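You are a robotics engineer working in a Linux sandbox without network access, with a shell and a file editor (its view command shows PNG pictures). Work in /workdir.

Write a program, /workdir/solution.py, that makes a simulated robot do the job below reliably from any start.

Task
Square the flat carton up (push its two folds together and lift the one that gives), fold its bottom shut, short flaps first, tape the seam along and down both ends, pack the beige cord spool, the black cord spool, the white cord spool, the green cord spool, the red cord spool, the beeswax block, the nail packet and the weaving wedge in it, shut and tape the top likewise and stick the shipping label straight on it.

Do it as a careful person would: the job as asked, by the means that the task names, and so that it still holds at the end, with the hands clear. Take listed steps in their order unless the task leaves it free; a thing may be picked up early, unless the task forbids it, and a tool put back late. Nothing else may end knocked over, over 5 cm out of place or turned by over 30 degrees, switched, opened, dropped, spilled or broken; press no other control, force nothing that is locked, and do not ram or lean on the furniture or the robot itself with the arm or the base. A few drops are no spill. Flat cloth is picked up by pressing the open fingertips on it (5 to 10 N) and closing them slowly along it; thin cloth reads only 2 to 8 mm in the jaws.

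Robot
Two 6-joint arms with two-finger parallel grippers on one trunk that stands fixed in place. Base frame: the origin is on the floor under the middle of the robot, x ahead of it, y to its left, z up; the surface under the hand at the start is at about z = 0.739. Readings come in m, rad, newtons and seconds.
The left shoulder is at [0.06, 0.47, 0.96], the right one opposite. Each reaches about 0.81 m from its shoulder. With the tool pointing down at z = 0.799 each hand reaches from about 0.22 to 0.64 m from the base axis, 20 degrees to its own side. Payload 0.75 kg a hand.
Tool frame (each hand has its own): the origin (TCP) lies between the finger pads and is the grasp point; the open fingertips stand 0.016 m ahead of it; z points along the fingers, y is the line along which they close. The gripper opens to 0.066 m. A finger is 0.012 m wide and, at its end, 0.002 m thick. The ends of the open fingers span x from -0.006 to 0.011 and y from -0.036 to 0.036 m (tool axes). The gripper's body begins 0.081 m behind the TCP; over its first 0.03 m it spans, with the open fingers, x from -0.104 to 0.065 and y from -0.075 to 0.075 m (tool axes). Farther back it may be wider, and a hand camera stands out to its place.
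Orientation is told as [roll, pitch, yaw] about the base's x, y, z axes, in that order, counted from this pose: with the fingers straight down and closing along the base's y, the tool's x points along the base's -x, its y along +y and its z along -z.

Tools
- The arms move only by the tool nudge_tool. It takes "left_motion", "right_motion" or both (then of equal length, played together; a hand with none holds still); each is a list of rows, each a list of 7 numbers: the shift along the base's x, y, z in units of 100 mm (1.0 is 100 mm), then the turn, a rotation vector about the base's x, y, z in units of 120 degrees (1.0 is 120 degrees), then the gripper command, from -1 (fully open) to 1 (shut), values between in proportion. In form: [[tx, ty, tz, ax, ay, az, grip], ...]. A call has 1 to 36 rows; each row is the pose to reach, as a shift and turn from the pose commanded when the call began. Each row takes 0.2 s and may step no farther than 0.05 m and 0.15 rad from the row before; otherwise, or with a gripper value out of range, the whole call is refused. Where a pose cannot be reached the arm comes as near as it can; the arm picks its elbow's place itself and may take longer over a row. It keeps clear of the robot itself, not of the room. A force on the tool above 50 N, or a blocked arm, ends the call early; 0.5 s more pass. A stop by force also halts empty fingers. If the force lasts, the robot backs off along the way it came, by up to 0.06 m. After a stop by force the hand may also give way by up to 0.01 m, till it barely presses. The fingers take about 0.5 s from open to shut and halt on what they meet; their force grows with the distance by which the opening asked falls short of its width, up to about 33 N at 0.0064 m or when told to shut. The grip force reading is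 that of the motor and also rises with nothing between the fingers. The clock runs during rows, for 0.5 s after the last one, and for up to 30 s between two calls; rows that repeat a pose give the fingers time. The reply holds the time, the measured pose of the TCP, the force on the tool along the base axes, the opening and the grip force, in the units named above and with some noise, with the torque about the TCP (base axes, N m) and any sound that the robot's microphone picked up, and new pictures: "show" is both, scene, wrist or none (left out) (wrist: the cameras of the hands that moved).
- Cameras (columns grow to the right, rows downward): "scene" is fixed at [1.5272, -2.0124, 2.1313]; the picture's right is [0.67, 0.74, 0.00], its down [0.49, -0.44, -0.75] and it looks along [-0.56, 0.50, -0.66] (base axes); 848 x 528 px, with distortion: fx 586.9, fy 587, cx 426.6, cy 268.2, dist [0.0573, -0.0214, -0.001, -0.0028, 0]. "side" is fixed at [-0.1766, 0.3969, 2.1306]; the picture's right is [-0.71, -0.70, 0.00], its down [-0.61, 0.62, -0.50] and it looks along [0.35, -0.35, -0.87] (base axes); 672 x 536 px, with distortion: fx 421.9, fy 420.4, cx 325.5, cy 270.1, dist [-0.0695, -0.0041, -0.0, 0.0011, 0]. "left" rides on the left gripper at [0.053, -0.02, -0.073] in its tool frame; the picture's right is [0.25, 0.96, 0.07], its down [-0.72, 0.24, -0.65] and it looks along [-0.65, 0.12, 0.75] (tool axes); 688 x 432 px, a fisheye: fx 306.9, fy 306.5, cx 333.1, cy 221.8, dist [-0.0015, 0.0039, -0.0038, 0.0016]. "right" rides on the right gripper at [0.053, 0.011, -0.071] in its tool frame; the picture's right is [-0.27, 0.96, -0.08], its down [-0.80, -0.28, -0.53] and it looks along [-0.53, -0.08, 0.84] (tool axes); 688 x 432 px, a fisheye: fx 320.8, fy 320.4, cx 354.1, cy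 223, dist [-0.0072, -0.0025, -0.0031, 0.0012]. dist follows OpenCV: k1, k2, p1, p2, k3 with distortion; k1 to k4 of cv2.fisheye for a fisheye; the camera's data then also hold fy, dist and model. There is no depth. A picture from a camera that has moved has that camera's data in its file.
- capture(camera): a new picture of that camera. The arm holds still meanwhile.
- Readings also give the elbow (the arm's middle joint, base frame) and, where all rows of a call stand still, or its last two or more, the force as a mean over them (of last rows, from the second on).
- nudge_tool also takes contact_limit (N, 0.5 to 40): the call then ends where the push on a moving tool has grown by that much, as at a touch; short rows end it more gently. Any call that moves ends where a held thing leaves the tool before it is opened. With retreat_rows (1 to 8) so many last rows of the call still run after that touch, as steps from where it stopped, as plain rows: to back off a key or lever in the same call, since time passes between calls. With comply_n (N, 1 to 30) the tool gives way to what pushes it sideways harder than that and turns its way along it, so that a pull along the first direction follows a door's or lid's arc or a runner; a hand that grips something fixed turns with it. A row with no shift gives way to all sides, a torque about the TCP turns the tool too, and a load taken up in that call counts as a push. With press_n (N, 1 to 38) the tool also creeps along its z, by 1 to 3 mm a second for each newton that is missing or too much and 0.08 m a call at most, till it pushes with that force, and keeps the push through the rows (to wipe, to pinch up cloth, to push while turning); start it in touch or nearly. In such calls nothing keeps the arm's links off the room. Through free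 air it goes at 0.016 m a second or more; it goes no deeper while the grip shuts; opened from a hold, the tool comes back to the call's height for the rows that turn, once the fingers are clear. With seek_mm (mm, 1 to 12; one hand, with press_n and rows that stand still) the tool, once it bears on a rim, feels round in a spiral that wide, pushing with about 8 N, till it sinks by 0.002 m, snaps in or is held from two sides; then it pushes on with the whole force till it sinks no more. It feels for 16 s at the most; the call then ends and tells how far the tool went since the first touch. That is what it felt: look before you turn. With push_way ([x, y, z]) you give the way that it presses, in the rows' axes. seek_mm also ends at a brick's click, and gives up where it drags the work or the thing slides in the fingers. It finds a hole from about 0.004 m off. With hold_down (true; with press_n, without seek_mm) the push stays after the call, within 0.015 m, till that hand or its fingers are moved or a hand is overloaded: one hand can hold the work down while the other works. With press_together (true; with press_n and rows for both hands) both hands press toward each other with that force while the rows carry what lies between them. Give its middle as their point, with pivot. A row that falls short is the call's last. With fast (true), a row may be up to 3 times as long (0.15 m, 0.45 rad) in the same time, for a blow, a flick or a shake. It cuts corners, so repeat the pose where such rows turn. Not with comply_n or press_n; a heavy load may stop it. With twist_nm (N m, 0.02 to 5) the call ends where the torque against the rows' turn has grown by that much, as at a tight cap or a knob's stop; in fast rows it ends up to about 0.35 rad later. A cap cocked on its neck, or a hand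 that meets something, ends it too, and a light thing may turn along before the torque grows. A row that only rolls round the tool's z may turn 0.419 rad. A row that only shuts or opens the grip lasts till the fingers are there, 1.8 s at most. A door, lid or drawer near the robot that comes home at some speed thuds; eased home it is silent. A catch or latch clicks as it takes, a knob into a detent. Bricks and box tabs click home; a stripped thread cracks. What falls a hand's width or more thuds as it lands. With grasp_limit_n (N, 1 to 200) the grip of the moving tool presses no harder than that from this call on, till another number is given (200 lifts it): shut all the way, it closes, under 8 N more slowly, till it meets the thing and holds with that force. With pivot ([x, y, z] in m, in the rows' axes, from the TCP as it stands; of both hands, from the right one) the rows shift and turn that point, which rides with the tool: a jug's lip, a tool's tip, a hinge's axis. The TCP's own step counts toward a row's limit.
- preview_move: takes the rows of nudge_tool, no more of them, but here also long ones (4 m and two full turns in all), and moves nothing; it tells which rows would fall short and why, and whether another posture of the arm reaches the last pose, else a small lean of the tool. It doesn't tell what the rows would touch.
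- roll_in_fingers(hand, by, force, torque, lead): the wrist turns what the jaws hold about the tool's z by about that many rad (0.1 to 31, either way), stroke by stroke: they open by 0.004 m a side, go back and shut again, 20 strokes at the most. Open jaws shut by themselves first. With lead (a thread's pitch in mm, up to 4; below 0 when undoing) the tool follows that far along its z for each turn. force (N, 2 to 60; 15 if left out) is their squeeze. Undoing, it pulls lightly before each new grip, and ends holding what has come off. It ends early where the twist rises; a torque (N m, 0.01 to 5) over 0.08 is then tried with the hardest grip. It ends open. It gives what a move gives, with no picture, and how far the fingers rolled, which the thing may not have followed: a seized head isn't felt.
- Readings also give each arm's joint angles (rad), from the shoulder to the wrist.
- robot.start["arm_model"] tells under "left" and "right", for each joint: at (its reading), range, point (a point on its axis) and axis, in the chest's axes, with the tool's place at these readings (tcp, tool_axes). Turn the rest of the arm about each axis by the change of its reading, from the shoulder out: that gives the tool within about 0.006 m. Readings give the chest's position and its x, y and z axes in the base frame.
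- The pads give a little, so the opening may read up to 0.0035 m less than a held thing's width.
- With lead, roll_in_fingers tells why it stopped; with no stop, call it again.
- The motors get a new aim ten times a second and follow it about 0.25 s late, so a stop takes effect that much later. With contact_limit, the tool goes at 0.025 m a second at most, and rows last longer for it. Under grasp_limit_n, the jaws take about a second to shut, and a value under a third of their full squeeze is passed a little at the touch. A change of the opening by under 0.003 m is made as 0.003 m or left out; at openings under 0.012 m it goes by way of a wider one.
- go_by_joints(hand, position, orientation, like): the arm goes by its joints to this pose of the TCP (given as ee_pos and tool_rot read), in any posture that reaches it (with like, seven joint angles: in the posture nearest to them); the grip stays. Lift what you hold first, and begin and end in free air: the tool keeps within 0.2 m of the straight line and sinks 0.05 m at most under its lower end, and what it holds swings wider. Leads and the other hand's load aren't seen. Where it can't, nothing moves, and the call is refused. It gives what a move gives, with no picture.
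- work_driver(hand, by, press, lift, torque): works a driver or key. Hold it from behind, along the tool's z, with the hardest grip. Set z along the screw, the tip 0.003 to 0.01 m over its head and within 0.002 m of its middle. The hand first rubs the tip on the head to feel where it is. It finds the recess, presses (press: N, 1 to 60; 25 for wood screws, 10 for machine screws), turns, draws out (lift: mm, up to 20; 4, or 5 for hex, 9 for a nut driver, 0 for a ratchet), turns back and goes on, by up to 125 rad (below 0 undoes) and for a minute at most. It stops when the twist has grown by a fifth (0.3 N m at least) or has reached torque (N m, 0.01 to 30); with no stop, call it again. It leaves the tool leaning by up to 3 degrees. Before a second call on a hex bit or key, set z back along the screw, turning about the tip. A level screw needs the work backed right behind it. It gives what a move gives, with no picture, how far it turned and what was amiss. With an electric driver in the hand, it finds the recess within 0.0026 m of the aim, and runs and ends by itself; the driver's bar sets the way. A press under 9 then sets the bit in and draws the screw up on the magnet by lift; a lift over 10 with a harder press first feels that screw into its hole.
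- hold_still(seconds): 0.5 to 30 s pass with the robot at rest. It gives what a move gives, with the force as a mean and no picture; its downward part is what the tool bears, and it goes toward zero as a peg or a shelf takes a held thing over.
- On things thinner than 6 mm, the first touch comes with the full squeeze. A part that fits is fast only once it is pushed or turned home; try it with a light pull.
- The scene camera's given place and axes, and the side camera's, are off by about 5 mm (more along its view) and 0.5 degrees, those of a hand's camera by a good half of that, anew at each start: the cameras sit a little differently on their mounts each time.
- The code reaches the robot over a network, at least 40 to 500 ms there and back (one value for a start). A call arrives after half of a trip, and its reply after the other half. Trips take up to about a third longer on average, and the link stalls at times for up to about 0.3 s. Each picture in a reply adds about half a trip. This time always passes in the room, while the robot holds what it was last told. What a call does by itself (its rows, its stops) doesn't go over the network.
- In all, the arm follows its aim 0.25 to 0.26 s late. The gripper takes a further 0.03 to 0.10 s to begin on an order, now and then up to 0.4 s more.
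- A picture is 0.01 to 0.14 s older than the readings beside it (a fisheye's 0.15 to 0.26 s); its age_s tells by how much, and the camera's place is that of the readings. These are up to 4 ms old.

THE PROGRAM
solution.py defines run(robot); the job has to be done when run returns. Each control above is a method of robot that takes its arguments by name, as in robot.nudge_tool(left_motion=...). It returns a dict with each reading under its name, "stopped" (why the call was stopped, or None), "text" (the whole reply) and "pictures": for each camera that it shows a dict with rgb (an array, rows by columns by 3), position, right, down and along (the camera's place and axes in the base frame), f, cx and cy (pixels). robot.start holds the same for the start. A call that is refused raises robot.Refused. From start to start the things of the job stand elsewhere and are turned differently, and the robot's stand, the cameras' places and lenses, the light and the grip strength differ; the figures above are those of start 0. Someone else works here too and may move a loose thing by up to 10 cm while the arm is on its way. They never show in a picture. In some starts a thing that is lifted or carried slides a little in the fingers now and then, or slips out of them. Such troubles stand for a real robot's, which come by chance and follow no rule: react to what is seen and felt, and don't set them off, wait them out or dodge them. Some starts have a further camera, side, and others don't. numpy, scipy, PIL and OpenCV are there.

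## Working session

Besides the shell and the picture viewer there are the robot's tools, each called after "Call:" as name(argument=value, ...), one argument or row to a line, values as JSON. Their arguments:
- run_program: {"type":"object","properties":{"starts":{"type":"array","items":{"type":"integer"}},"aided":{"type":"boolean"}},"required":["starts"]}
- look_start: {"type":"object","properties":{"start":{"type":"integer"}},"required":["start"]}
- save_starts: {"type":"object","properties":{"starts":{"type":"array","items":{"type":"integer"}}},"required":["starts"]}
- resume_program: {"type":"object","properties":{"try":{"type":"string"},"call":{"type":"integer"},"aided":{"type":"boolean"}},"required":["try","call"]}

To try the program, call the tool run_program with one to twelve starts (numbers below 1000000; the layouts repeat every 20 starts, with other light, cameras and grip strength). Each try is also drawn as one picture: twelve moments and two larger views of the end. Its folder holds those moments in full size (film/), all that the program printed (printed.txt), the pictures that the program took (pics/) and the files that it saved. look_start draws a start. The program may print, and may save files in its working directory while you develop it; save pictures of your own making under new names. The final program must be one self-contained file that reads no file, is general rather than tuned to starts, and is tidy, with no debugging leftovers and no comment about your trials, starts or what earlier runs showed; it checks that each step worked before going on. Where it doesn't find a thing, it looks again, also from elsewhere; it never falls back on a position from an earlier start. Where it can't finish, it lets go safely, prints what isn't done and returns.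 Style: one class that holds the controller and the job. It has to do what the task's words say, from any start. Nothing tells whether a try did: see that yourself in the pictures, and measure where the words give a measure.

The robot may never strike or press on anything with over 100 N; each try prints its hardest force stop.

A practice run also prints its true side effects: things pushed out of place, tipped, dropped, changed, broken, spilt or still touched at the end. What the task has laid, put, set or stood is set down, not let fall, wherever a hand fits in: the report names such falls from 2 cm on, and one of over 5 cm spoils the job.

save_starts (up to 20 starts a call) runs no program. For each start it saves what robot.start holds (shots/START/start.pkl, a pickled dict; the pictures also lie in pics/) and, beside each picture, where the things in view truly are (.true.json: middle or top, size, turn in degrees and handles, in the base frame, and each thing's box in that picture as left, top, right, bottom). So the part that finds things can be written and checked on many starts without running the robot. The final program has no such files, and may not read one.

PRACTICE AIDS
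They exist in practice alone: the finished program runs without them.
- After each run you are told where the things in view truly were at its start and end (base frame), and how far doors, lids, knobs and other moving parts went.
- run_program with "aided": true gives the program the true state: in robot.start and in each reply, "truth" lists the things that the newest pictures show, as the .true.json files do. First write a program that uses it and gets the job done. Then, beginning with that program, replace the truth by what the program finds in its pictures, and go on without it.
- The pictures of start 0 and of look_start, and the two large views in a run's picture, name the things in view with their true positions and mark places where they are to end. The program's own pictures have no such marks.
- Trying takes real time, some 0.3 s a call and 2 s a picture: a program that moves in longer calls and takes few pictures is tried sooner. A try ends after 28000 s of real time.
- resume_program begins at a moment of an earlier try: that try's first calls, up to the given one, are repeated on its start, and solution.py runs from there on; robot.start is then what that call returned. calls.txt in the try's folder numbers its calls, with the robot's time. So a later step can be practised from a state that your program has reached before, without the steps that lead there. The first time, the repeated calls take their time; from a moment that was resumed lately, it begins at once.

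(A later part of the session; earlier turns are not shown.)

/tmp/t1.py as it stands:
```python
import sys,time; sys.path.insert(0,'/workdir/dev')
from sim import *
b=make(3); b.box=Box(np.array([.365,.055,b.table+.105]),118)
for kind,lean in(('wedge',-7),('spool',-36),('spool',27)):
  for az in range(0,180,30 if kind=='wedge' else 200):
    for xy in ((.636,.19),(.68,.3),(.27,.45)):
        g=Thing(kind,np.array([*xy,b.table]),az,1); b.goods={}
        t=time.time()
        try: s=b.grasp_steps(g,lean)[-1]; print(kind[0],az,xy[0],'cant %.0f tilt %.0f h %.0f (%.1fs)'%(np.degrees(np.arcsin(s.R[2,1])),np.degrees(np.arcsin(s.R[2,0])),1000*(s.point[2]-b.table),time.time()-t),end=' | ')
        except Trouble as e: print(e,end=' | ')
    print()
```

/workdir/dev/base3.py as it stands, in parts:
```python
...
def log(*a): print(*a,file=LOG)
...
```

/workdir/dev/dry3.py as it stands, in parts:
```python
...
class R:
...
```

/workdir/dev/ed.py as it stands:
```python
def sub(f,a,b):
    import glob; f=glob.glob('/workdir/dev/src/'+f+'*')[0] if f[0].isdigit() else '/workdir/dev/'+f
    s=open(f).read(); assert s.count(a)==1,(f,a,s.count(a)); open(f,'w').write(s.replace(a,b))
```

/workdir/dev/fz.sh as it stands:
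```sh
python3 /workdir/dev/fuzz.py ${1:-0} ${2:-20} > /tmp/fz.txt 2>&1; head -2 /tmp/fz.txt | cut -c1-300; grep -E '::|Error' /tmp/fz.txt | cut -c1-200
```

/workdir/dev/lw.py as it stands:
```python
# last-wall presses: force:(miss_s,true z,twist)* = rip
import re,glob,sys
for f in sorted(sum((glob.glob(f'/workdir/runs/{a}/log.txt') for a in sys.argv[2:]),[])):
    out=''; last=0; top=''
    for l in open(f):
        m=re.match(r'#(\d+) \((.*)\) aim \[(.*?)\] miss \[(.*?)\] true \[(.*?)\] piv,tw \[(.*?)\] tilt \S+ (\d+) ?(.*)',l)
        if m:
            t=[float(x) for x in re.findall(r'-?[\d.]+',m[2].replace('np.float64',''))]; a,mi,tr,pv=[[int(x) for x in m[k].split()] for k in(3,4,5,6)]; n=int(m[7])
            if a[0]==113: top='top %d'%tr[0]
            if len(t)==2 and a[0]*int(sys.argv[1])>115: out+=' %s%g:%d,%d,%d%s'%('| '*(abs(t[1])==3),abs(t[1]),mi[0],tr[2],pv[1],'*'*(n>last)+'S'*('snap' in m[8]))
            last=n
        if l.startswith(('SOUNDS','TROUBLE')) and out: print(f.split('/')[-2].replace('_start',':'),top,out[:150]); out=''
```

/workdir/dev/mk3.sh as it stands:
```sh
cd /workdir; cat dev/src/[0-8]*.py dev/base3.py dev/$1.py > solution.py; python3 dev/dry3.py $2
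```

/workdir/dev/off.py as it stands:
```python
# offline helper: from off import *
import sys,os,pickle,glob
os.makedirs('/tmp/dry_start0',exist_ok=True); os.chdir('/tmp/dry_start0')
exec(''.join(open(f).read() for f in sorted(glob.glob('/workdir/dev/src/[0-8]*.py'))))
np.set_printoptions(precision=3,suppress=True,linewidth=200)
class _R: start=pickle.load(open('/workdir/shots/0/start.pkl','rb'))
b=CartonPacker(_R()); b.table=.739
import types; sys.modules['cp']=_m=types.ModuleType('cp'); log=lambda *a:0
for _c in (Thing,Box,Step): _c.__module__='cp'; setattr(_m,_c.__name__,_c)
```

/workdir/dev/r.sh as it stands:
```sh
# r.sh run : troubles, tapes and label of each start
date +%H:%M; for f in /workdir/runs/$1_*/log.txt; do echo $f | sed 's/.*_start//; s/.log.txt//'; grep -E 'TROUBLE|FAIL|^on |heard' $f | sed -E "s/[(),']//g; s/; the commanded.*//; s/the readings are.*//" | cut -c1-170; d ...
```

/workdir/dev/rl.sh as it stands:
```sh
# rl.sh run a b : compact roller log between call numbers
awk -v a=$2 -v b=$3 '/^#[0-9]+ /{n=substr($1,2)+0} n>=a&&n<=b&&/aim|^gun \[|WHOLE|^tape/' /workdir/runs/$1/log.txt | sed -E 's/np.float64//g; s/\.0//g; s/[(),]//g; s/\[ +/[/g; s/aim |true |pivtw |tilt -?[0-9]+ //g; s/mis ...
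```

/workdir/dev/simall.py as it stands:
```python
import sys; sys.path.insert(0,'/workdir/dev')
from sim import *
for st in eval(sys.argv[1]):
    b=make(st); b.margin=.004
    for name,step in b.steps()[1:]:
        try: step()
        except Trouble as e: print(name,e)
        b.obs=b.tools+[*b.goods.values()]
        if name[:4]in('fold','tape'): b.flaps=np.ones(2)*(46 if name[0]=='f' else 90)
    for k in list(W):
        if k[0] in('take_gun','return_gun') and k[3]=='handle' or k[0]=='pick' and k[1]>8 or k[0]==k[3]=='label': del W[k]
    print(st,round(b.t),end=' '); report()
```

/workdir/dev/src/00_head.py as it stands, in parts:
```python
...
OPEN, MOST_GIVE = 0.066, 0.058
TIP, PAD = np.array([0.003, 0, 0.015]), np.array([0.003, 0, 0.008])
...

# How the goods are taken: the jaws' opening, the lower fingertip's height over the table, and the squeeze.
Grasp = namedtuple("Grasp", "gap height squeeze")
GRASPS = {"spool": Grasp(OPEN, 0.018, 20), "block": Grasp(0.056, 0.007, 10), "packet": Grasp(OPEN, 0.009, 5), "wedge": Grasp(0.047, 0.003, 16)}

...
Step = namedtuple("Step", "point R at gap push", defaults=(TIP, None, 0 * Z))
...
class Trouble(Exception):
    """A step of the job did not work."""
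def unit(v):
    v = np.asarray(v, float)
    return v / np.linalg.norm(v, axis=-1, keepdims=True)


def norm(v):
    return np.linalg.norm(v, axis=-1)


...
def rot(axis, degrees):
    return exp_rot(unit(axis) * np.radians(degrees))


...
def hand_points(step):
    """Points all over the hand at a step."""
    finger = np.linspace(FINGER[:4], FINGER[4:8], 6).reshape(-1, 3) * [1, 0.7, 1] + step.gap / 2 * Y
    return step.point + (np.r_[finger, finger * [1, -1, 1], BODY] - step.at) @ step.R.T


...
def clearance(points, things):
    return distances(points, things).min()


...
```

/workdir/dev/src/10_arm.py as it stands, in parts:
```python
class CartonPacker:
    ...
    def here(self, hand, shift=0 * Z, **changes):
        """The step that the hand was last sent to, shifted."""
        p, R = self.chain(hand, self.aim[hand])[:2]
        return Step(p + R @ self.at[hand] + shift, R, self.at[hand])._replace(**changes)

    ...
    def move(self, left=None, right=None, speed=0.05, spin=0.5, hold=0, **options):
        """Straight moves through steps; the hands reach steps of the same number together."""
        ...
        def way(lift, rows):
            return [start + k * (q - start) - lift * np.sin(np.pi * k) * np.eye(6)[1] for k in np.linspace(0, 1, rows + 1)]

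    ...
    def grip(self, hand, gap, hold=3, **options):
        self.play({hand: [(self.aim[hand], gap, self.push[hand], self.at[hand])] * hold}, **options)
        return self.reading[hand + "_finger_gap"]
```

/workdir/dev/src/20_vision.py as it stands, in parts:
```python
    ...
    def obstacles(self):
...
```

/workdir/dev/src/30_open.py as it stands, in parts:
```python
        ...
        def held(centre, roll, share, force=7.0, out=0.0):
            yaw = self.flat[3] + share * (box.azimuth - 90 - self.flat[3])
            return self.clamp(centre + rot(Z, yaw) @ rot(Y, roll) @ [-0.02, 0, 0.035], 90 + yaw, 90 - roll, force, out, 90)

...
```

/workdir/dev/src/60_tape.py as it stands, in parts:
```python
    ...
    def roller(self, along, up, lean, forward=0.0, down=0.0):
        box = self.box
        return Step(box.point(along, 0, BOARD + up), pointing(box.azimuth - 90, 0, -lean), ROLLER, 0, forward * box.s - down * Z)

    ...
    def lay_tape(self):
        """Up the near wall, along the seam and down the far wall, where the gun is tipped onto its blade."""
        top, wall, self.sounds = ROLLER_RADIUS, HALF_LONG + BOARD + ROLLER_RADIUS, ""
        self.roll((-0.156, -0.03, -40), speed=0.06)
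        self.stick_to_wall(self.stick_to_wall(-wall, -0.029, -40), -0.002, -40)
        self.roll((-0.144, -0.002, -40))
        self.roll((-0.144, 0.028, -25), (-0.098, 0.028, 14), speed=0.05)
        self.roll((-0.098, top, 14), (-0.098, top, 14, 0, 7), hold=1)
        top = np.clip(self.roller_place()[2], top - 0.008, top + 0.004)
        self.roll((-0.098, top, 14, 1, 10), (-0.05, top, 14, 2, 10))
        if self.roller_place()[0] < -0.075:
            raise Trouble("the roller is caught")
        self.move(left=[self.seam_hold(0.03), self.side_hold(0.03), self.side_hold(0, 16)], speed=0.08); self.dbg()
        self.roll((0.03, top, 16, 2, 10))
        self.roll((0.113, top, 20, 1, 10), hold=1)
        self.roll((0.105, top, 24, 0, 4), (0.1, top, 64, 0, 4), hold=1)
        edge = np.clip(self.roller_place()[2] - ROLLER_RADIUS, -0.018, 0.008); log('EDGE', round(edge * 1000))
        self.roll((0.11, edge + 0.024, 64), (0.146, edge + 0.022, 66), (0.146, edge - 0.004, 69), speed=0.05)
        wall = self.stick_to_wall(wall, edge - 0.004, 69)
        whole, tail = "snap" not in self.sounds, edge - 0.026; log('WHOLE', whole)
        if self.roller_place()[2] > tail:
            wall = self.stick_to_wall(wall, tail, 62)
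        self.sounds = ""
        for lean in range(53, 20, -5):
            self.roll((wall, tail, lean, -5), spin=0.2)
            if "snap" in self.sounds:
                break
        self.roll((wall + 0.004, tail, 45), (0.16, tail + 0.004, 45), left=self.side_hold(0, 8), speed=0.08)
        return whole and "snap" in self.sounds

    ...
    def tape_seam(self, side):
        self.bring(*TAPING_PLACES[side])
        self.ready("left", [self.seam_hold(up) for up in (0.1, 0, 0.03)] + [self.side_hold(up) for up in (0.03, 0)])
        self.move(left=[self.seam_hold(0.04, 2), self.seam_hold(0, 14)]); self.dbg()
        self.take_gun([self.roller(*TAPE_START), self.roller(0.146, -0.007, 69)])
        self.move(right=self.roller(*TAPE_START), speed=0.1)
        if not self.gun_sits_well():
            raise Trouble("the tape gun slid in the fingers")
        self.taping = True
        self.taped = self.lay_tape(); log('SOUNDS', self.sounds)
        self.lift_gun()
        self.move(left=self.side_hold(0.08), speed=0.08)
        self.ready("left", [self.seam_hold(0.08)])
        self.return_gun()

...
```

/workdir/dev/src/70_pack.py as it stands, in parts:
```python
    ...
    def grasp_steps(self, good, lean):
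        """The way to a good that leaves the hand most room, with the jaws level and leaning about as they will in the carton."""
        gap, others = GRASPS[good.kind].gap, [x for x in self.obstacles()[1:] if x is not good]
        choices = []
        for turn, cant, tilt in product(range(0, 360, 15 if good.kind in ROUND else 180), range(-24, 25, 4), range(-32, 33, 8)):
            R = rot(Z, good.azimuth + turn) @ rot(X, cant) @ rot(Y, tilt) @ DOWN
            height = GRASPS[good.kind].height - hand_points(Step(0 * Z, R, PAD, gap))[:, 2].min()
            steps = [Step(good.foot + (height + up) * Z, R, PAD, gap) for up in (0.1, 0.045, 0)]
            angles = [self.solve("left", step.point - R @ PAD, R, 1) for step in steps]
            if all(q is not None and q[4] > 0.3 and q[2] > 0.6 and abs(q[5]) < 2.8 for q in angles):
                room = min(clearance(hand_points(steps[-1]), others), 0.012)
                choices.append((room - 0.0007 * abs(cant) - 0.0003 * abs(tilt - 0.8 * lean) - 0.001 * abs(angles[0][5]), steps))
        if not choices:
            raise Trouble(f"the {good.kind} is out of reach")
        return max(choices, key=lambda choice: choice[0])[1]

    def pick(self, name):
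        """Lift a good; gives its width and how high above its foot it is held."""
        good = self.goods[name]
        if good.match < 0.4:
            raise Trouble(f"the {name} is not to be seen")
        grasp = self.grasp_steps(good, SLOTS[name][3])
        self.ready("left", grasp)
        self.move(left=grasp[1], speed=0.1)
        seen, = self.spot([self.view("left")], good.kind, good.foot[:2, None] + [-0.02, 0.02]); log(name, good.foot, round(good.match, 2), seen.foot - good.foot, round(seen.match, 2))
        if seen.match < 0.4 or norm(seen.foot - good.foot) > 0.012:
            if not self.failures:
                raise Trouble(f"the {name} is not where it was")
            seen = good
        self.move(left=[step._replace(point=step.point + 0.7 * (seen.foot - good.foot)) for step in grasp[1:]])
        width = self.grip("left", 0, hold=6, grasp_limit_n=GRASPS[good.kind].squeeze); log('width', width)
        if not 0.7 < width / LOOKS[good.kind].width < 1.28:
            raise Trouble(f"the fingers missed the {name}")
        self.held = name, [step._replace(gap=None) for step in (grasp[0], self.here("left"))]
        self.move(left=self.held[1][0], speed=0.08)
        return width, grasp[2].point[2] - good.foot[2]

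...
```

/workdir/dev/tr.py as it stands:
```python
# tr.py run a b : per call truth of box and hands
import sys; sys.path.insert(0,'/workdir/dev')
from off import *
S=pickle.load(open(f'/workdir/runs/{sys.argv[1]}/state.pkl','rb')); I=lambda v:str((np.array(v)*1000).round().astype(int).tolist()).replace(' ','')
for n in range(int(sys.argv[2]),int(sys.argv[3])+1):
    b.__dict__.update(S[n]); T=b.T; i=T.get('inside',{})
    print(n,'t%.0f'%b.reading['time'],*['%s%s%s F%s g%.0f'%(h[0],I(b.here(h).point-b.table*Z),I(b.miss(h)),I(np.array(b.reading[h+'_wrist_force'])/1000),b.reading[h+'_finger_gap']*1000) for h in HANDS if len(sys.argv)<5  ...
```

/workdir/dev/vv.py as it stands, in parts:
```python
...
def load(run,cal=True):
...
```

Call:
run_program(
  starts=[46,47,48,51],
  aided=true,
)

```text
start 46: the program ran to its end; ended at 2839 s after 1137 calls; force stops 0; side effects: none; picture: runs/088_start46/film.png
truly, at the start (base frame, m): flat carton middle [0.43, 0.1, 0.745], turned -98.0 degrees; beige cord spool middle [0.445, 0.257, 0.766], turned -73.0 degrees; flat carton inside top [0.386, 0.106, 0.832], turned -98.0 degrees; black cord spool middle [0.634, 0.379, 0.766], turned -57.0 degrees; white cord spool middle [0.326, 0.384, 0.766], turned -23.0 degrees; green cord spool middle [0.354, 0.302, 0.766], turned 70.0 degrees; red cord spool middle [0.39, 0.479, 0.766], turned 118.0 degrees; beeswax block middle [0.536, 0.261, 0.755], turned -103.0 degrees; nail packet middle [0.502, 0.405, 0.759], turned -1.0 degrees; weaving wedge middle [0.615, 0.241, 0.754], turned -91.0 degrees; shipping label middle [0.483, -0.301, 0.818], turned -101.0 degrees; flat carton back bottom flap middle [0.314, -0.056, 0.755], turned to 0.0 degrees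 (shut 90.0, open 0.0); flat carton front bottom flap middle [0.337, 0.113, 0.745], turned to 0.0 degrees (shut 90.0, open 0.0); flat carton left bottom flap middle [0.345, 0.147, 0.752], turned to 0.0 degrees (shut 90.0, open 0.0); flat carton back wall middle [0.407, -0.068, 0.755], turned to 178.0 degrees (shut 90.0, open 0.0); flat carton left wall middle [0.434, 0.135, 0.752], turned to 2.0 degrees (shut 90.0, open 0.0)
truly, at the end (base frame, m): beige cord spool middle [0.374, -0.111, 0.776], turned -85.0 degrees; flat carton inside top [0.39, -0.018, 0.751], turned -70.0 degrees; black cord spool middle [0.459, -0.068, 0.776], turned 16.0 degrees; white cord spool middle [0.32, 0.052, 0.773], turned -110.0 degrees; green cord spool middle [0.406, 0.076, 0.773], turned 3.0 degrees; red cord spool middle [0.438, 0.013, 0.771], turned 41.0 degrees; beeswax block middle [0.409, -0.055, 0.762], turned 108.0 degrees; nail packet middle [0.351, -0.029, 0.764], turned -74.0 degrees; weaving wedge middle [0.353, -0.04, 0.79], turned -70.0 degrees; shipping label middle [0.354, -0.037, 0.848], turned 20.0 degrees; flat carton left top flap middle [0.365, 0.055, 0.843], turned to 89.9 degrees (shut 90.0, open 0.0); flat carton back top flap middle [0.35, -0.035, 0.846], turned to 90.2 degrees (shut 90.0, open 0.0); flat carton right top flap middle [0.417, -0.093, 0.843], turned to 89.9 degrees (shut 90.0, open 0.0); flat carton left wall middle [0.349, 0.096, 0.796], turned to 89.3 degrees (shut 90.0, open 0.0); flat carton front top flap middle [0.431, -0.003, 0.846], turned to 90.1 degrees (shut 90.0, open 0.0); flat carton back wall middle [0.309, -0.049, 0.796], turned to 90.7 degrees (shut 90.0, open 0.0)
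truly, parts that move: flat carton back bottom flap turns from 90 (shut) to 0 (open) degrees: 0 at the start, 0 to 90.3 on the way, 90 at the end; flat carton front bottom flap turns from 90 (shut) to 0 (open) degrees: 0 at the start, 0 to 90.3 on the way, 90 at the end; flat carton left bottom flap turns from 90 (shut) to 0 (open) degrees: 0 at the start, 0 to 97.3 on the way, 89.7 at the end; flat carton back wall turns from 90 (shut) to 0 (open) degrees: 178 at the start, 45 to 178 on the way, 90.7 at the end; flat carton left wall turns from 90 (shut) to 0 (open) degrees: 2 at the start, 2 to 135 on the way, 89.3 at the end; flat carton right bottom flap turns from 90 (shut) to 0 (open) degrees: -0 at the start, -0 to 97.1 on the way, 89.7 at the end; flat carton back top flap turns from 90 (shut) to 0 (open) degrees: 0 at the start, 0 to 90.3 on the way, 90.2 at the end; flat carton front top flap turns from 90 (shut) to 0 (open) degrees: 0 at the start, -0.3 to 90.3 on the way, 90.1 at the end

start 47: the program ran to its end; ended at 1931 s after 751 calls; force stops 0; side effects: weaving wedge was let fall 3 cm into its place; picture: runs/088_start47/film.png
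truly, at the start (base frame, m): flat carton middle [0.447, 0.066, 0.745], turned -96.0 degrees; beige cord spool middle [0.379, 0.359, 0.765], turned -93.0 degrees; flat carton inside top [0.403, 0.071, 0.831], turned -96.0 degrees; black cord spool middle [0.476, 0.272, 0.765], turned -45.0 degrees; white cord spool middle [0.536, 0.366, 0.765], turned -4.0 degrees; green cord spool middle [0.334, 0.305, 0.765], turned 31.0 degrees; red cord spool middle [0.453, 0.342, 0.765], turned 115.0 degrees; beeswax block middle [0.568, 0.27, 0.754], turned -69.0 degrees; nail packet middle [0.666, 0.356, 0.757], turned -61.0 degrees; weaving wedge middle [0.636, 0.19, 0.753], turned -95.0 degrees; shipping label middle [0.557, -0.332, 0.818], turned -96.0 degrees; flat carton back bottom flap middle [0.336, -0.093, 0.755], turned to 0.0 degrees (shut 90.0, open 0.0); flat carton front bottom flap middle [0.354, 0.076, 0.745], turned to 0.0 degrees (shut 90.0, open 0.0); flat carton left bottom flap middle [0.361, 0.11, 0.752], turned to 0.0 degrees (shut 90.0, open 0.0); flat carton back wall middle [0.43, -0.103, 0.755], turned to 178.0 degrees (shut 90.0, open 0.0); flat carton right bottom flap middle [0.337, -0.129, 0.748], turned to -0.0 degrees (shut 90.0, open 0.0)
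truly, at the end (base frame, m): beige cord spool middle [0.378, -0.112, 0.772], turned -88.0 degrees; flat carton inside top [0.385, -0.017, 0.751], turned -67.0 degrees; black cord spool middle [0.462, -0.075, 0.772], turned -43.0 degrees; white cord spool middle [0.312, 0.05, 0.772], turned -28.0 degrees; green cord spool middle [0.394, 0.083, 0.772], turned -48.0 degrees; red cord spool middle [0.418, 0.021, 0.771], turned 70.0 degrees; beeswax block middle [0.409, -0.051, 0.761], turned -69.0 degrees; nail packet middle [0.668, 0.358, 0.757], turned -62.0 degrees; weaving wedge middle [0.339, -0.046, 0.759], turned -70.0 degrees; shipping label middle [0.35, -0.034, 0.848], turned 22.0 degrees; flat carton back top flap middle [0.345, -0.035, 0.846], turned to 90.2 degrees (shut 90.0, open 0.0); flat carton left top flap middle [0.355, 0.055, 0.842], turned to 89.9 degrees (shut 90.0, open 0.0); flat carton right top flap middle [0.415, -0.09, 0.842], turned to 89.9 degrees (shut 90.0, open 0.0); flat carton left wall middle [0.338, 0.095, 0.795], turned to 89.5 degrees (shut 90.0, open 0.0); flat carton back wall middle [0.305, -0.051, 0.795], turned to 90.5 degrees (shut 90.0, open 0.0); flat carton front top flap middle [0.425, 0.0, 0.846], turned to 90.2 degrees (shut 90.0, open 0.0)
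truly, parts that move: flat carton back bottom flap turns from 90 (shut) to 0 (open) degrees: 0 at the start, 0 to 90.3 on the way, 90 at the end; flat carton front bottom flap turns from 90 (shut) to 0 (open) degrees: 0 at the start, 0 to 90.3 on the way, 90 at the end; flat carton left bottom flap turns from 90 (shut) to 0 (open) degrees: 0 at the start, 0 to 98.7 on the way, 89.7 at the end; flat carton back wall turns from 90 (shut) to 0 (open) degrees: 178 at the start, 45 to 178 on the way, 90.5 at the end; flat carton right bottom flap turns from 90 (shut) to 0 (open) degrees: -0 at the start, -0 to 100.9 on the way, 89.7 at the end; flat carton left wall turns from 90 (shut) to 0 (open) degrees: 2 at the start, 2 to 135 on the way, 89.5 at the end; flat carton back top flap turns from 90 (shut) to 0 (open) degrees: 0 at the start, 0 to 90.3 on the way, 90.2 at the end; flat carton front top flap turns from 90 (shut) to 0 (open) degrees: 0 at the start, -1.4 to 90.3 on the way, 90.2 at the end

start 48: the program ran to its end; ended at 1470 s after 604 calls; force stops 0; side effects: none; picture: runs/088_start48/film.png
truly, at the start (base frame, m): flat carton middle [0.463, 0.072, 0.745], turned -94.0 degrees; beige cord spool middle [0.38, 0.378, 0.765], turned -79.0 degrees; flat carton inside top [0.418, 0.075, 0.832], turned -94.0 degrees; black cord spool middle [0.419, 0.291, 0.765], turned -77.0 degrees; white cord spool middle [0.471, 0.347, 0.765], turned 3.0 degrees; green cord spool middle [0.537, 0.357, 0.765], turned 58.0 degrees; red cord spool middle [0.346, 0.288, 0.765], turned 77.0 degrees; beeswax block middle [0.549, 0.279, 0.756], turned -104.0 degrees; nail packet middle [0.673, 0.354, 0.758], turned -81.0 degrees; weaving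 wedge middle [0.638, 0.232, 0.753], turned -122.0 degrees; shipping label middle [0.582, -0.324, 0.819], turned -94.0 degrees; flat carton back bottom flap middle [0.356, -0.09, 0.755], turned to 0.0 degrees (shut 90.0, open 0.0); flat carton right bottom flap middle [0.357, -0.126, 0.748], turned to -0.0 degrees (shut 90.0, open 0.0); flat carton front bottom flap middle [0.369, 0.079, 0.745], turned to 0.0 degrees (shut 90.0, open 0.0); flat carton back wall middle [0.45, -0.098, 0.755], turned to 178.0 degrees (shut 90.0, open 0.0); flat carton left bottom flap middle [0.376, 0.114, 0.752], turned to 0.0 degrees (shut 90.0, open 0.0)
truly, at the end (base frame, m): flat carton middle [0.445, 0.09, 0.796], turned -61.0 degrees; beige cord spool middle [0.374, -0.04, 0.772], turned -101.0 degrees; flat carton inside top [0.369, 0.048, 0.751], turned -61.0 degrees; black cord spool middle [0.446, 0.002, 0.772], turned -131.0 degrees; white cord spool middle [0.29, 0.113, 0.772], turned -75.0 degrees; green cord spool middle [0.366, 0.149, 0.772], turned 57.0 degrees; red cord spool middle [0.405, 0.095, 0.771], turned 44.0 degrees; beeswax block middle [0.391, 0.029, 0.762], turned -62.0 degrees; nail packet middle [0.316, 0.029, 0.764], turned -64.0 degrees; weaving wedge middle [0.638, 0.232, 0.753], turned -122.0 degrees; shipping label middle [0.582, -0.324, 0.819], turned -94.0 degrees; red tape gun middle [0.431, -0.427, 0.772], turned 12.0 degrees; flat carton left top flap middle [0.311, 0.154, 0.886], turned to 1.2 degrees (shut 90.0, open 0.0); label feeder middle [0.608, -0.326, 0.781], turned -94.0 degrees; flat carton left wall middle [0.311, 0.155, 0.796], turned to 89.6 degrees (shut 90.0, open 0.0); flat carton front top flap middle [0.446, 0.09, 0.89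], turned to -1.5 degrees (shut 90.0, open 0.0)
truly, parts that move: flat carton back bottom flap turns from 90 (shut) to 0 (open) degrees: 0 at the start, 0 to 90.3 on the way, 90 at the end; flat carton right bottom flap turns from 90 (shut) to 0 (open) degrees: -0 at the start, -0 to 97.5 on the way, 89.8 at the end; flat carton front bottom flap turns from 90 (shut) to 0 (open) degrees: 0 at the start, 0 to 90.3 on the way, 90.1 at the end; flat carton back wall turns from 90 (shut) to 0 (open) degrees: 178 at the start, 45 to 178 on the way, 90.4 at the end; flat carton left bottom flap turns from 90 (shut) to 0 (open) degrees: 0 at the start, 0 to 99.5 on the way, 89.8 at the end; flat carton left wall turns from 90 (shut) to 0 (open) degrees: 2 at the start, 2 to 135 on the way, 89.6 at the end; flat carton back top flap turns from 90 (shut) to 0 (open) degrees: 0 at the start, 0 to 0.6 on the way, 0.6 at the end; flat carton right wall turns from 90 (shut) to 0 (open) degrees: 2 at the start, 2 to 135 on the way, 89.6 at the end

start 51: the program ran to its end; ended at 2021 s after 798 calls; force stops 0; side effects: none; picture: runs/088_start51/film.png
truly, at the start (base frame, m): flat carton middle [0.445, 0.098, 0.739], turned -89.0 degrees; beige cord spool middle [0.322, 0.342, 0.757], turned -84.0 degrees; flat carton inside top [0.401, 0.097, 0.825], turned -89.0 degrees; black cord spool middle [0.421, 0.413, 0.757], turned -47.0 degrees; white cord spool middle [0.498, 0.418, 0.757], turned -9.0 degrees; green cord spool middle [0.325, 0.413, 0.757], turned 54.0 degrees; red cord spool middle [0.406, 0.348, 0.757], turned 126.0 degrees; beeswax block middle [0.502, 0.314, 0.749], turned -100.0 degrees; nail packet middle [0.628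, 0.395, 0.752], turned -69.0 degrees; weaving wedge middle [0.604, 0.262, 0.747], turned -107.0 degrees; shipping label middle [0.603, -0.284, 0.812], turned -89.0 degrees; flat carton back bottom flap middle [0.355, -0.074, 0.748], turned to 0.0 degrees (shut 90.0, open 0.0); flat carton front bottom flap middle [0.351, 0.096, 0.739], turned to 0.0 degrees (shut 90.0, open 0.0); flat carton left bottom flap middle [0.355, 0.131, 0.746], turned to 0.0 degrees (shut 90.0, open 0.0); flat carton back wall middle [0.449, -0.072, 0.748], turned to 178.0 degrees (shut 90.0, open 0.0); flat carton left wall middle [0.444, 0.133, 0.746], turned to 2.0 degrees (shut 90.0, open 0.0)
truly, at the end (base frame, m): beige cord spool middle [0.386, -0.106, 0.764], turned -177.0 degrees; flat carton inside top [0.393, -0.007, 0.745], turned -69.0 degrees; black cord spool middle [0.466, -0.07, 0.764], turned -171.0 degrees; white cord spool middle [0.323, 0.058, 0.764], turned -65.0 degrees; green cord spool middle [0.405, 0.092, 0.764], turned 1.0 degrees; red cord spool middle [0.429, 0.023, 0.762], turned 70.0 degrees; nail packet middle [0.352, -0.021, 0.758], turned -67.0 degrees; weaving wedge middle [0.354, -0.031, 0.783], turned -68.0 degrees; shipping label middle [0.356, -0.025, 0.842], turned 21.0 degrees; flat carton left top flap middle [0.365, 0.066, 0.836], turned to 89.9 degrees (shut 90.0, open 0.0); flat carton back top flap middle [0.352, -0.023, 0.84], turned to 90.2 degrees (shut 90.0, open 0.0); flat carton right top flap middle [0.421, -0.081, 0.836], turned to 89.9 degrees (shut 90.0, open 0.0); flat carton left wall middle [0.35, 0.106, 0.789], turned to 89.7 degrees (shut 90.0, open 0.0); flat carton back wall middle [0.312, -0.039, 0.789], turned to 90.3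 degrees (shut 90.0, open 0.0); flat carton front top flap middle [0.434, 0.008, 0.84], turned to 90.1 degrees (shut 90.0, open 0.0); flat carton right wall middle [0.436, -0.122, 0.789], turned to 89.7 degrees (shut 90.0, open 0.0)
truly, parts that move: flat carton back bottom flap turns from 90 (shut) to 0 (open) degrees: 0 at the start, 0 to 90.3 on the way, 90 at the end; flat carton front bottom flap turns from 90 (shut) to 0 (open) degrees: 0 at the start, 0 to 90.3 on the way, 90 at the end; flat carton left bottom flap turns from 90 (shut) to 0 (open) degrees: 0 at the start, 0 to 99.7 on the way, 89.7 at the end; flat carton back wall turns from 90 (shut) to 0 (open) degrees: 178 at the start, 45 to 178 on the way, 90.3 at the end; flat carton left wall turns from 90 (shut) to 0 (open) degrees: 2 at the start, 2 to 135 on the way, 89.7 at the end; flat carton right bottom flap turns from 90 (shut) to 0 (open) degrees: -0 at the start, -0 to 97.5 on the way, 89.7 at the end; flat carton back top flap turns from 90 (shut) to 0 (open) degrees: 0 at the start, 0 to 90.3 on the way, 90.2 at the end; flat carton front top flap turns from 90 (shut) to 0 (open) degrees: 0 at the start, 0 to 90.3 on the way, 90.1 at the end
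```

```bash
cd /workdir; sh dev/r.sh 088; python3 dev/lw.py 1 '088*'; for s in 47 48; do grep -E "^(nail|weaving|beeswax)|^width|SETTLED" runs/088_start$s/log.txt | tail -12 | cut -c1-110; done
```

```text
04:37
46
TROUBLE #291 [tape 1177] Troublethe tape does not run along the seam and down both ends
TROUBLE #391 [tape 1177] Troublethe tape does not run along the seam and down both ends
TROUBLE #481 [tape 1177] Troublethe tape does not run along the seam and down both ends
TROUBLE #680 [pack 1247 pick 1208] Troublethe beige cord spool is not where it was
TROUBLE #744 [pack 1247 pick 1208] Troublethe black cord spool is not where it was
on [ 0.001 -0.004 -0.002 -0.169] 0.9056603773584906
47
TROUBLE #460 [pack 1260] Troublethe nail packet slipped out of the fingers
on [ 0.007 -0.011 -0.002  0.644] 0.9056603773584906
48
TROUBLE #453 [pack 1247 pick 1210 move 430] Troublethe left arm cannot reach [0.636 0.236 0.767]
TROUBLE #500 [pack 1247 pick 1210 move 430] Troublethe left arm cannot reach [0.636 0.236 0.767]
TROUBLE #547 [pack 1247 pick 1210 move 430] Troublethe left arm cannot reach [0.636 0.236 0.767]
TROUBLE #594 [pack 1247 pick 1210 move 430] Troublethe left arm cannot reach [0.636 0.236 0.767]
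51
TROUBLE #439 [pack 1247 pick 1215 move 438] Troublestopped in row 4 left hand: the held thing left the tool
TROUBLE #491 [pack 1247 pick 1215 move 438] Troublestopped in row 4 left hand: the held thing left the tool
on [ 0.001 -0.004 -0.001 -0.613] 0.9056603773584906
46:True 46:True 47:True 47:True 48:True 51:True 51:True 
088:46 top 93  | 3:3,-20,-1 5:-2,-22,0 6:-3,-22,2 6.8:-4,-26,4 7.6:-6,-30,8 8.5:-7,-29,11*S | 3:3,-40,11S 5:0,-39,11S 6:-1,-40,11S 6.8:-2,-39,11S 7.6:-1,-39,11S 8.5
088:46 top 92  | 3:2,-19,-1 5:-2,-20,1 6:-2,-21,2 6.8:-5,-26,5 7.6:-6,-28,9*S | 3:2,-41,9S 5:0,-40,9S 6:-2,-40,9S 6.8:-1,-41,10S 7.6:-1,-44,11*S 5:-2,-46,13 5:0,-44
088:46 top 93  | 3:0,-18,-1 5:-1,-22,0 6:-5,-28,2 6.8:-8,-35,7 7.6:-6,-35,11*S 5:1,-41,12 5:2,-41,12 5:2,-43,14S
088:46 top 95  | 3:2,-17,0 5:-1,-18,0 6:-4,-24,3 6.8:-5,-24,5 7.6:-4,-23,7* | 3:0,-42,7 5:0,-45,8 6:1,-45,8 6.8:-3,-47,11* 5:0,-45,12 5:1,-44,14 5:2,-43,14 5:5,-41,
088:46 top 92  | 3:2,-21,0* 6:-6,-33,4 | 3:2,-44,4 5:-1,-44,4 6:-6,-51,7 6.8:-6,-54,10* 5:-2,-49,13 5:0,-49,15 5:3,-47,15S
088:47 top 98  | 3:0,-17,-1 5:-1,-21,-1 6:-2,-21,-1* | 3:-1,-39,-1 5:0,-39,0 6:-1,-39,0* 5:-1,-41,0 5:-2,-41,1 5:-1,-42,2S
088:47 top 99  | 3:-2,-18,-1 5:-2,-20,-1 6:-2,-21,0* | 3:-1,-44,0 5:0,-44,0* 5:-2,-45,0 5:-1,-46,1 5:0,-44,1S
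088:48 top 97  | 3:0,-16,-2* 6:0,-19,-1 | 3:0,-39,-1 5:-1,-41,-1* 5:0,-40,-1 5:0,-40,0 5:1,-40,-1S
088:51 top 96  | 3:0,-16,-1 5:-1,-18,0* | 3:-1,-40,0 5:0,-41,0 6:-1,-43,1* 5:-1,-41,2 5:0,-42,3 5:0,-40,4S
088:51 top 98  | 3:-1,-19,-1 5:0,-20,-1 6:0,-21,0* | 3:0,-43,0 5:0,-44,0 6:-4,-50,3* 5:-2,-50,4 5:-3,-48,6 5:-1,-46,6S
width 0.0518
width 0.0514
width 0.0518
width 0.053
width 0.0522
beeswax block [0.582 0.262 0.743] 0.91 [-0.002  0.004  0.   ] 0.78
width 0.0342
nail packet [0.68  0.346 0.743] 0.83 [0.    0.002 0.   ] 0.72
width 0.0502
weaving wedge [0.644 0.19  0.743] 0.73 [0.002 0.002 0.   ] 0.6
width 0.031
width 0.0456
width 0.0456
width 0.0468
width 0.0453
beeswax block [0.548 0.28  0.744] 0.8 [0.002 0.    0.   ] 0.87
width 0.0363
nail packet [0.672 0.354 0.744] 0.86 [0.002 0.    0.   ] 0.73
width 0.0496
weaving wedge [0.632 0.238 0.744] 0.69 [ 0.008 -0.002  0.   ] 0.68
weaving wedge [0.632 0.238 0.744] 0.69 [ 0.008 -0.002  0.   ] 0.71
weaving wedge [0.632 0.238 0.744] 0.7 [ 0.008 -0.002  0.   ] 0.71
weaving wedge [0.632 0.238 0.744] 0.7 [ 0.008 -0.002  0.   ] 0.71
```

```bash
cd /workdir; sh dev/rl.sh 088_start46 195 232 | cut -c1-70; for n in 1 2 3 4 5; do :; done; sh dev/rl.sh 088_start46 0 2000 | grep -E " 20 1 10| 64 0 4" | cut -c1-70; sh dev/rl.sh 088_start47 0 2000 | grep -E " 20 1 10| 64 0 4" | cut -c1-70; grep -h EDGE runs/088*/log.txt | tr '\n' ' '; python3 dev/tc.py '088*'
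```

```text
gun [-0. 1. 1.] [-1. -1. 1.] 0.63
#256 20 1 10 [113 0 9] [-7 1 -3] [93 6 10] [-1 -3] 8 
#257 64 0 4 [100 0 9] [0 0 -8] [95 6 10] [-1 -2] 8 
#360 20 1 10 [113 0 10] [-7 -1 -3] [92 4 10] [-1 -3] 8 
#361 64 0 4 [100 0 10] [3 -2 -8] [98 4 10] [-1 -2] 8 
#457 20 1 10 [113 0 6] [-7 0 -1] [93 7 10] [-1 -3] 9 
#458 64 0 4 [100 0 6] [0 -3 -6] [99 5 8] [-1 -1] 9 
#548 20 1 10 [113 0 8] [-4 -2 -1] [95 2 10] [-1 -3] 8 
#549 64 0 4 [100 0 8] [1 -2 -7] [96 0 10] [-1 -2] 8 
#1033 20 1 10 [113 0 6] [-8 -1 -2] [92 -1 8] [-1 -3] 8 
#1034 64 0 4 [100 0 6] [0 -3 -7] [97 -3 7] [0 -2] 8 
#240 20 1 10 [113 0 6] [-7 1 1] [98 4 9] [1 -2] 9 
#241 64 0 4 [100 0 6] [2 -2 -4] [99 3 10] [0 -2] 9 
#648 20 1 10 [113 0 5] [-8 2 -2] [99 3 8] [1 -2] 9 
#649 64 0 4 [100 0 5] [1 -2 -4] [101 -3 7] [1 -2] 10 
EDGE -11 EDGE -12 EDGE -13 EDGE -11 EDGE -13 EDGE -10 EDGE -11 EDGE -12 EDGE -12 EDGE -13 [[94, 80, 55], [101, 72, 36]] 46 95 88 91 90 91 94 94 94 94 95 95 98 109 108 50 47 True
[[86, 74, 51], [91, 66, 29]] 46 100 85 88 88 90 93 95 95 95 97 99 100 93 89 63 60 True
[[112, 89, 50], [117, 78, 25]] 47 85 84 83 86 85 88 90 90 88 89 89 94 109 122 70 71 True
[[112, 90, 51], [117, 79, 22]] 47 79 78 79 80 83 85 88 90 92 91 92 97 91 90 86 85 True
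[[103, 91, 63], [111, 78, 32]] 48 94 84 85 83 84 85 88 88 89 88 91 90 111 107 73 71 True
[[104, 89, 60], [109, 75, 27]] 51 75 75 77 79 82 85 86 86 86 87 86 86 78 76 80 80 True
[[101, 88, 59], [108, 77, 32]] 51 78 76 76 76 80 80 83 84 84 86 87 90 61 59 66 64 True
```

View /tmp/m.png

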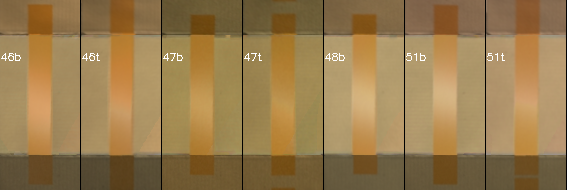

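```bash
cd /workdir && cat dev/th.py | cut -c1-400; python3 dev/th.py 088_start47 'nail packet' 452 453 454 455 456 457; python3 dev/tr.py 088_start47 453 459 l | cut -c1-70; python3 dev/tr.py 088_start51 437 441 l | cut -c1-70;  python3 dev/tr.py 088_start51 489 493 l | cut -c1-70; grep -E "^(nail|weaving)|^width|SETTLED" runs/088_start51/log.txt | tail -8 | cut -c1-90
```

```text
# th.py run name n... : truth of a thing and the left hand
import sys; sys.path.insert(0,'/workdir/dev')
from off import *
S=pickle.load(open(f'/workdir/runs/{sys.argv[1]}/state.pkl','rb')); I=lambda v:str((np.array(v)*1000).round().astype(int).tolist()).replace(' ','')
for n in map(int,sys.argv[3:]):
    b.__dict__.update(S[n]); t=b.T.get(sys.argv[2]); h=b.here('left'); r=b.reading
    print(n,I(h.point),I(b.miss('left')),'z',I(h.R[:,2]/10),'yaz%.0f'%np.degrees(np.arctan2(h.R[1,1],h.R[0,1])),'g%.0f/%.0f f%.0f'%(r['left_finger_gap']*1000,b.gap['left']*1000,r['left_finger_force']),'Fz%.0f'%r['left_wrist_force'][2],t and (I(t['centre']),I(t['size']),t['yaw'],t['tilt']))
452 [680,346,819] [0,2,-4] z [47,-8,-88] yaz25 g66/66 f0 Fz2 ('[666,356,757]', '[79,47,28]', -61.0, 0)
453 [680,346,819] [0,2,-4] z [47,-8,-88] yaz25 g66/66 f0 Fz2 ('[666,356,757]', '[79,47,28]', -61.0, 0)
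454 [680,347,774] [-1,2,-4] z [47,-8,-88] yaz25 g66/66 f0 Fz2 ('[666,356,757]', '[79,47,28]', -61.0, 0)
455 [680,347,774] [-1,2,-5] z [47,-8,-88] yaz25 g50/0 f3 Fz2 ('[668,357,757]', '[79,47,28]', -62.0, 0)
456 [680,346,874] [0,-1,-5] z [47,-8,-88] yaz25 g24/0 f0 Fz-2 ('[668,358,757]', '[79,47,28]', -62.0, 0)
457 [318,220,1004] [-1,2,0] z [-18,-18,-97] yaz28 g0/0 f0 Fz1 ('[668,358,757]', '[79,47,28]', -62.0, 0)
453 t1146 l[680,346,76][0,2,-4] F[0,1,2] g66 [357,58,751] -62.0 90 fT=
454 t1149 l[680,347,31][-1,2,-4] F[1,0,2] g66 [357,58,751] -62.0 90 fT
455 t1156 l[680,347,31][-1,2,-5] F[0,0,2] g50 [357,58,751] -62.0 90 fT
456 t1158 l[680,346,131][0,-1,-5] F[10,-2,-2] g24 [357,58,751] -62.0 9
457 t1166 l[318,220,261][-1,2,0] F[0,0,1] g0 [357,58,751] -62.0 90 fT=
458 t1169 l[335,40,146][2,1,-3] F[0,1,2] g0 [357,58,751] -62.0 90 fT=-
459 t1171 l[335,40,66][1,1,-2] F[0,-1,2] g0 [357,58,751] -62.0 90
437 t1118 l[633,383,28][0,-1,-1] F[1,0,3] g66 [368,62,745] -60.0 90
438 t1121 l[633,383,28][1,-2,-2] F[0,-1,2] g48 [368,62,745] -60.0 90
439 t1123 l[632,386,128][1,-1,-55] F[2,0,1] g24 [368,62,745] -60.0 90
440 t1124 l[633,385,73][-1,0,-1] F[-3,1,-3] g8 [368,62,745] -60.0 90
441 t1125 l[633,385,73][-1,0,-1] F[1,0,-2] g0 [368,62,745] -60.0 90
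489 t1226 l[633,387,28][-1,0,-3] F[2,0,2] g66 [368,62,745] -60.0 90
490 t1230 l[633,387,28][-2,0,-4] F[1,0,2] g46 [368,62,745] -60.0 90
491 t1232 l[632,388,128][0,-1,-54] F[2,-1,0] g26 [368,62,745] -60.0 90
492 t1232 l[632,387,74][0,1,0] F[-2,0,-2] g13 [368,62,745] -60.0 90
493 t1233 l[632,387,74][0,1,1] F[-3,1,-2] g0 [368,62,745] -60.0 90
nail packet [0.632 0.386 0.736] 0.86 [ 0.002 -0.004  0.   ] 0.73
width 0.048
nail packet [0.632 0.388 0.736] 0.87 [ 0.002 -0.002  0.   ] 0.74
width 0.0465
nail packet [0.632 0.388 0.736] 0.87 [ 0.002 -0.002  0.   ] 0.74
width 0.0465
weaving wedge [0.6   0.258 0.736] 0.69 [0.006 0.002 0.   ] 0.8
width 0.0273
```

```bash
cd /workdir && python3 - <<'E'
import sys; sys.path.insert(0,'dev')
from ed import sub
sub('00','''the lower fingertip's height over the table, and''','''the pads' height over the table, and''')
sub('00','''Grasp(OPEN, 0.018, 20), "block": Grasp(0.056, 0.007, 10), "packet": Grasp(OPEN, 0.009, 5), "wedge": Grasp(0.047, 0.003, 16)''','''Grasp(OPEN, 0.026, 20), "block": Grasp(0.056, 0.014, 10), "packet": Grasp(OPEN, 0.016, 5), "wedge": Grasp(0.049, 0.011, 16)''')
sub('70','height = GRASPS[good.kind].height - hand_points(Step(0 * Z, R, PAD, gap))[:, 2].min()','height = max(GRASPS[good.kind].height, 0.004 - hand_points(Step(0 * Z, R, PAD, gap))[:, 2].min())')
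sub('70','''        self.held = name, [step._replace(gap=None) for step in (grasp[0], self.here("left"))]
        self.move(left=self.held[1][0], speed=0.08)
''','''        if abs(grasp[2].R[2, 1]) > 0.1 and norm((good.foot - self.shoulder["left"])[:2]) > 0.55:
            self.draw_nearer(name)
            return self.pick(name)
        self.held = name, [step._replace(gap=None) for step in (grasp[0], self.here("left"))]
        self.move(left=self.held[1][0], speed=0.08, hold=2)
        if self.reading["left_finger_gap"] < 0.7 * width:
            raise Trouble(f"the {name} did not come up")
''')
sub('70','''    def pick(self''','''    def draw_nearer(self, name):
        """Slide a good that the jaws reach only askew to a free place nearer to the shoulder."""
        good = self.goods.pop(name)
        inward = 0.08 * unit((self.shoulder["left"] - good.foot) * [1, 1, 0])
        shift = max((rot(Z, turn) @ inward for turn in (0, 25, -25, 50, -50)),
                    key=lambda way: min(clearance(good.foot + way[None], self.obstacles()[1:]), 0.055)); log('DRAW', shift)
        self.move(left=self.here("left", shift + 0.004 * Z))
        self.grip("left", GRASPS[good.kind].gap)
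        self.move(left=self.here("left", 0.1 * Z), speed=0.1)
        self.goods[name] = good._replace(foot=good.foot + shift)

    def pick(self''')
sub('60','(0.113, top, 20, 1, 10)','(0.122, top, 20, 1, 10)')
sub('60','(0.105, top, 24, 0, 4), (0.1, top, 64, 0, 4)','(0.113, top, 24, 0, 4), (0.104, top, 64, 0, 4)')
sub('60','(0.146, edge - 0.004, 69)','(0.146, edge, 71)')
sub('60','wall, edge - 0.004, 69','wall, edge, 71')
sub('60','edge - 0.026;','edge - 0.023;')
sub('60','self.roller(0.146, -0.007, 69)])','self.roller(0.146, -0.01, 71)])')
E
sh dev/mk3.sh f19 0; cat > /tmp/t4.py <<'E'
import sys; sys.path.insert(0,'/workdir/dev')
from off import *
S=pickle.load(open('/workdir/runs/088_start48/state.pkl','rb'))
b.__dict__.update(S[453]); print(b.aim['left'].round(2),b.offset['left'].round(2),b.range['left'].round(2).tolist())
E
python3 /tmp/t4.py; grep -n "def obstacles" -A12 dev/src/20_vision.py | cut -d- -f2-
```

```text
dry END 0

[ 0.56  1.09  0.69 -0.59  1.29  1.8 ] [ 0.01 -0.01  0.01 -0.02 -0.01 -0.04] [[-3.05, 3.05], [-1.82, 1.22], [0.03, 3.11], [-3.05, 3.05], [-1.83, 2.2], [-3.05, 3.05]]
183:    def obstacles(self):
        things = [Thing(kind, np.array([x, y, self.table]), 0, 1) for kind, x, y in FURNITURE] + self.tools + [*self.goods.values()]
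        if self.box:
            top = FLAP * np.cos(np.radians(self.flaps.min()))
            things.append(Thing("carton", self.box.point(up=top - LOOKS["carton"].height), self.box.azimuth, 1))
        elif self.opening > 25:
            things.append(Thing("tube", self.flat[:3] - HALF_SHORT * heading(self.opening)[0] * heading(self.flat[3] + 90), self.flat[3], 1))
        return things
```

```bash
cd /workdir && python3 - <<'E'
import sys; sys.path.insert(0,'dev')
from ed import sub
sub('70','q[4] > 0.3 and q[2] > 0.6 ','q[1] < 1.13 and q[2] > 0.6 and q[4] > 0.3 ')
sub('70','range(-24, 25, 4)','range(-32, 33, 4)')
E
sh dev/mk3.sh f19 0; python3 /tmp/t1.py | cut -c1-150 | head -7; sh dev/fz.sh; python3 dev/simall.py '[7,8]'; cat dev/f20.py | head -20; grep -n "== STEP" runs/088_start47/log.txt | sed -n 11,13p
```

```text
dry END 0

w 0 0.636 cant 0 tilt -32 h 13 (0.0s) | w 0 0.68 cant 0 tilt 32 h 13 (0.0s) | w 0 0.27 cant 0 tilt 8 h 12 (0.1s) | 
w 30 0.636 cant -4 tilt -32 h 14 (0.0s) | w 30 0.68 cant 4 tilt 32 h 14 (0.0s) | w 30 0.27 cant 0 tilt -8 h 12 (0.1s) | 
w 60 0.636 cant 16 tilt 8 h 19 (0.1s) | w 60 0.68 cant -32 tilt -7 h 25 (0.0s) | w 60 0.27 cant -4 tilt -8 h 13 (0.1s) | 
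w 90 0.636 cant 20 tilt -8 h 20 (0.0s) | w 90 0.68 cant 28 tilt -7 h 23 (0.1s) | w 90 0.27 cant -8 tilt 0 h 15 (0.1s) | 
w 120 0.636 cant 12 tilt -31 h 18 (0.0s) | w 120 0.68 cant 32 tilt -7 h 25 (0.0s) | w 120 0.27 cant 4 tilt -8 h 13 (0.1s) | 
w 150 0.636 cant 4 tilt -32 h 14 (0.0s) | w 150 0.68 cant 20 tilt -30 h 21 (0.0s) | w 150 0.27 cant 4 tilt -8 h 13 (0.1s) | 
s 0 0.636 cant 0 tilt -32 h 26 (0.6s) | s 0 0.68 cant 0 tilt 32 h 26 (0.6s) | s 0 0.27 cant 0 tilt -32 h 26 (1.2s) | 

7 1435 crack_open 2 l spool 1 st 7 | draw_nearer 6 l packet -4 st 1 | draw_nearer 6 l wedge 0 st 1 | fold_long_flaps 30 l HAND 2 st  | take_label 21 r label -11 st 7 | take_label 22 r label -11 st 7 | take_label 23 r label -1 st 7 | 
8 1438 take_gun 23 r roll 2 st 8 | return_gun 3 r roll 3 st 8 | turn_over 15 l spool 2 st 1 | draw_nearer 6 l packet -4 st 1 | draw_nearer 6 l wedge -6 st 1 | fold_long_flaps 30 l HAND 2 st  | take_label 21 r label -11 st 8 | take_label 22 r label -11 st 8 | take_label 23 r label -1 st 8 | 

def exp(b):
    if b.dry: return
    b.resume('084_start43',90)
    n='nail packet'
    for f in (3,4.5,6,7.5,9,10.5,12):
        SQUEEZE['packet']=f; b.sounds=''
        try: b.pick(n,.017)
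        except Trouble as e: log('T',e)
        log('F',f,b.reading['left_finger_force'],b.reading['left_finger_gap'],b.sounds); b.cap('left'); t=b.T[n]; log('   ',t['centre'],t['tilt'],b.here('left').point)
        if b.held: b.move(left=b.held[1][1],speed=.08); b.held=None
        b.grip('left',OPEN); b.move(left=b.here('left',.1*Z),speed=.1)
        if 'crack' in b.sounds: break
129:== STEP 10 pack the beeswax block #432 t1106 pic80
135:== STEP 11 pack the nail packet #449 t1140 pic82
140:== STEP 12 pack the weaving wedge #472 t1195 pic83
```

```bash
cd /workdir && python3 - <<'E'
import json,glob,numpy as np,cv2
names=set()
for f in glob.glob('shots/*/pics/*.true.json'):
    j=json.load(open(f))
    for t in (j if isinstance(j,list) else j.get('things',[])): names.add(t['name'])
print([n for n in names if 'carton' not in n and 'spool' not in n])
ims=[]
for s in (7,8,11):
    f=glob.glob(f'shots/{s}/pics/*scene*.png')[0]; ims.append(cv2.resize(cv2.imread(f),(500,320)))
cv2.imwrite('/tmp/m.png',np.hstack(ims))
E
```

```text
['nail packet', 'beeswax block', 'weaving wedge', 'shipping label']
```

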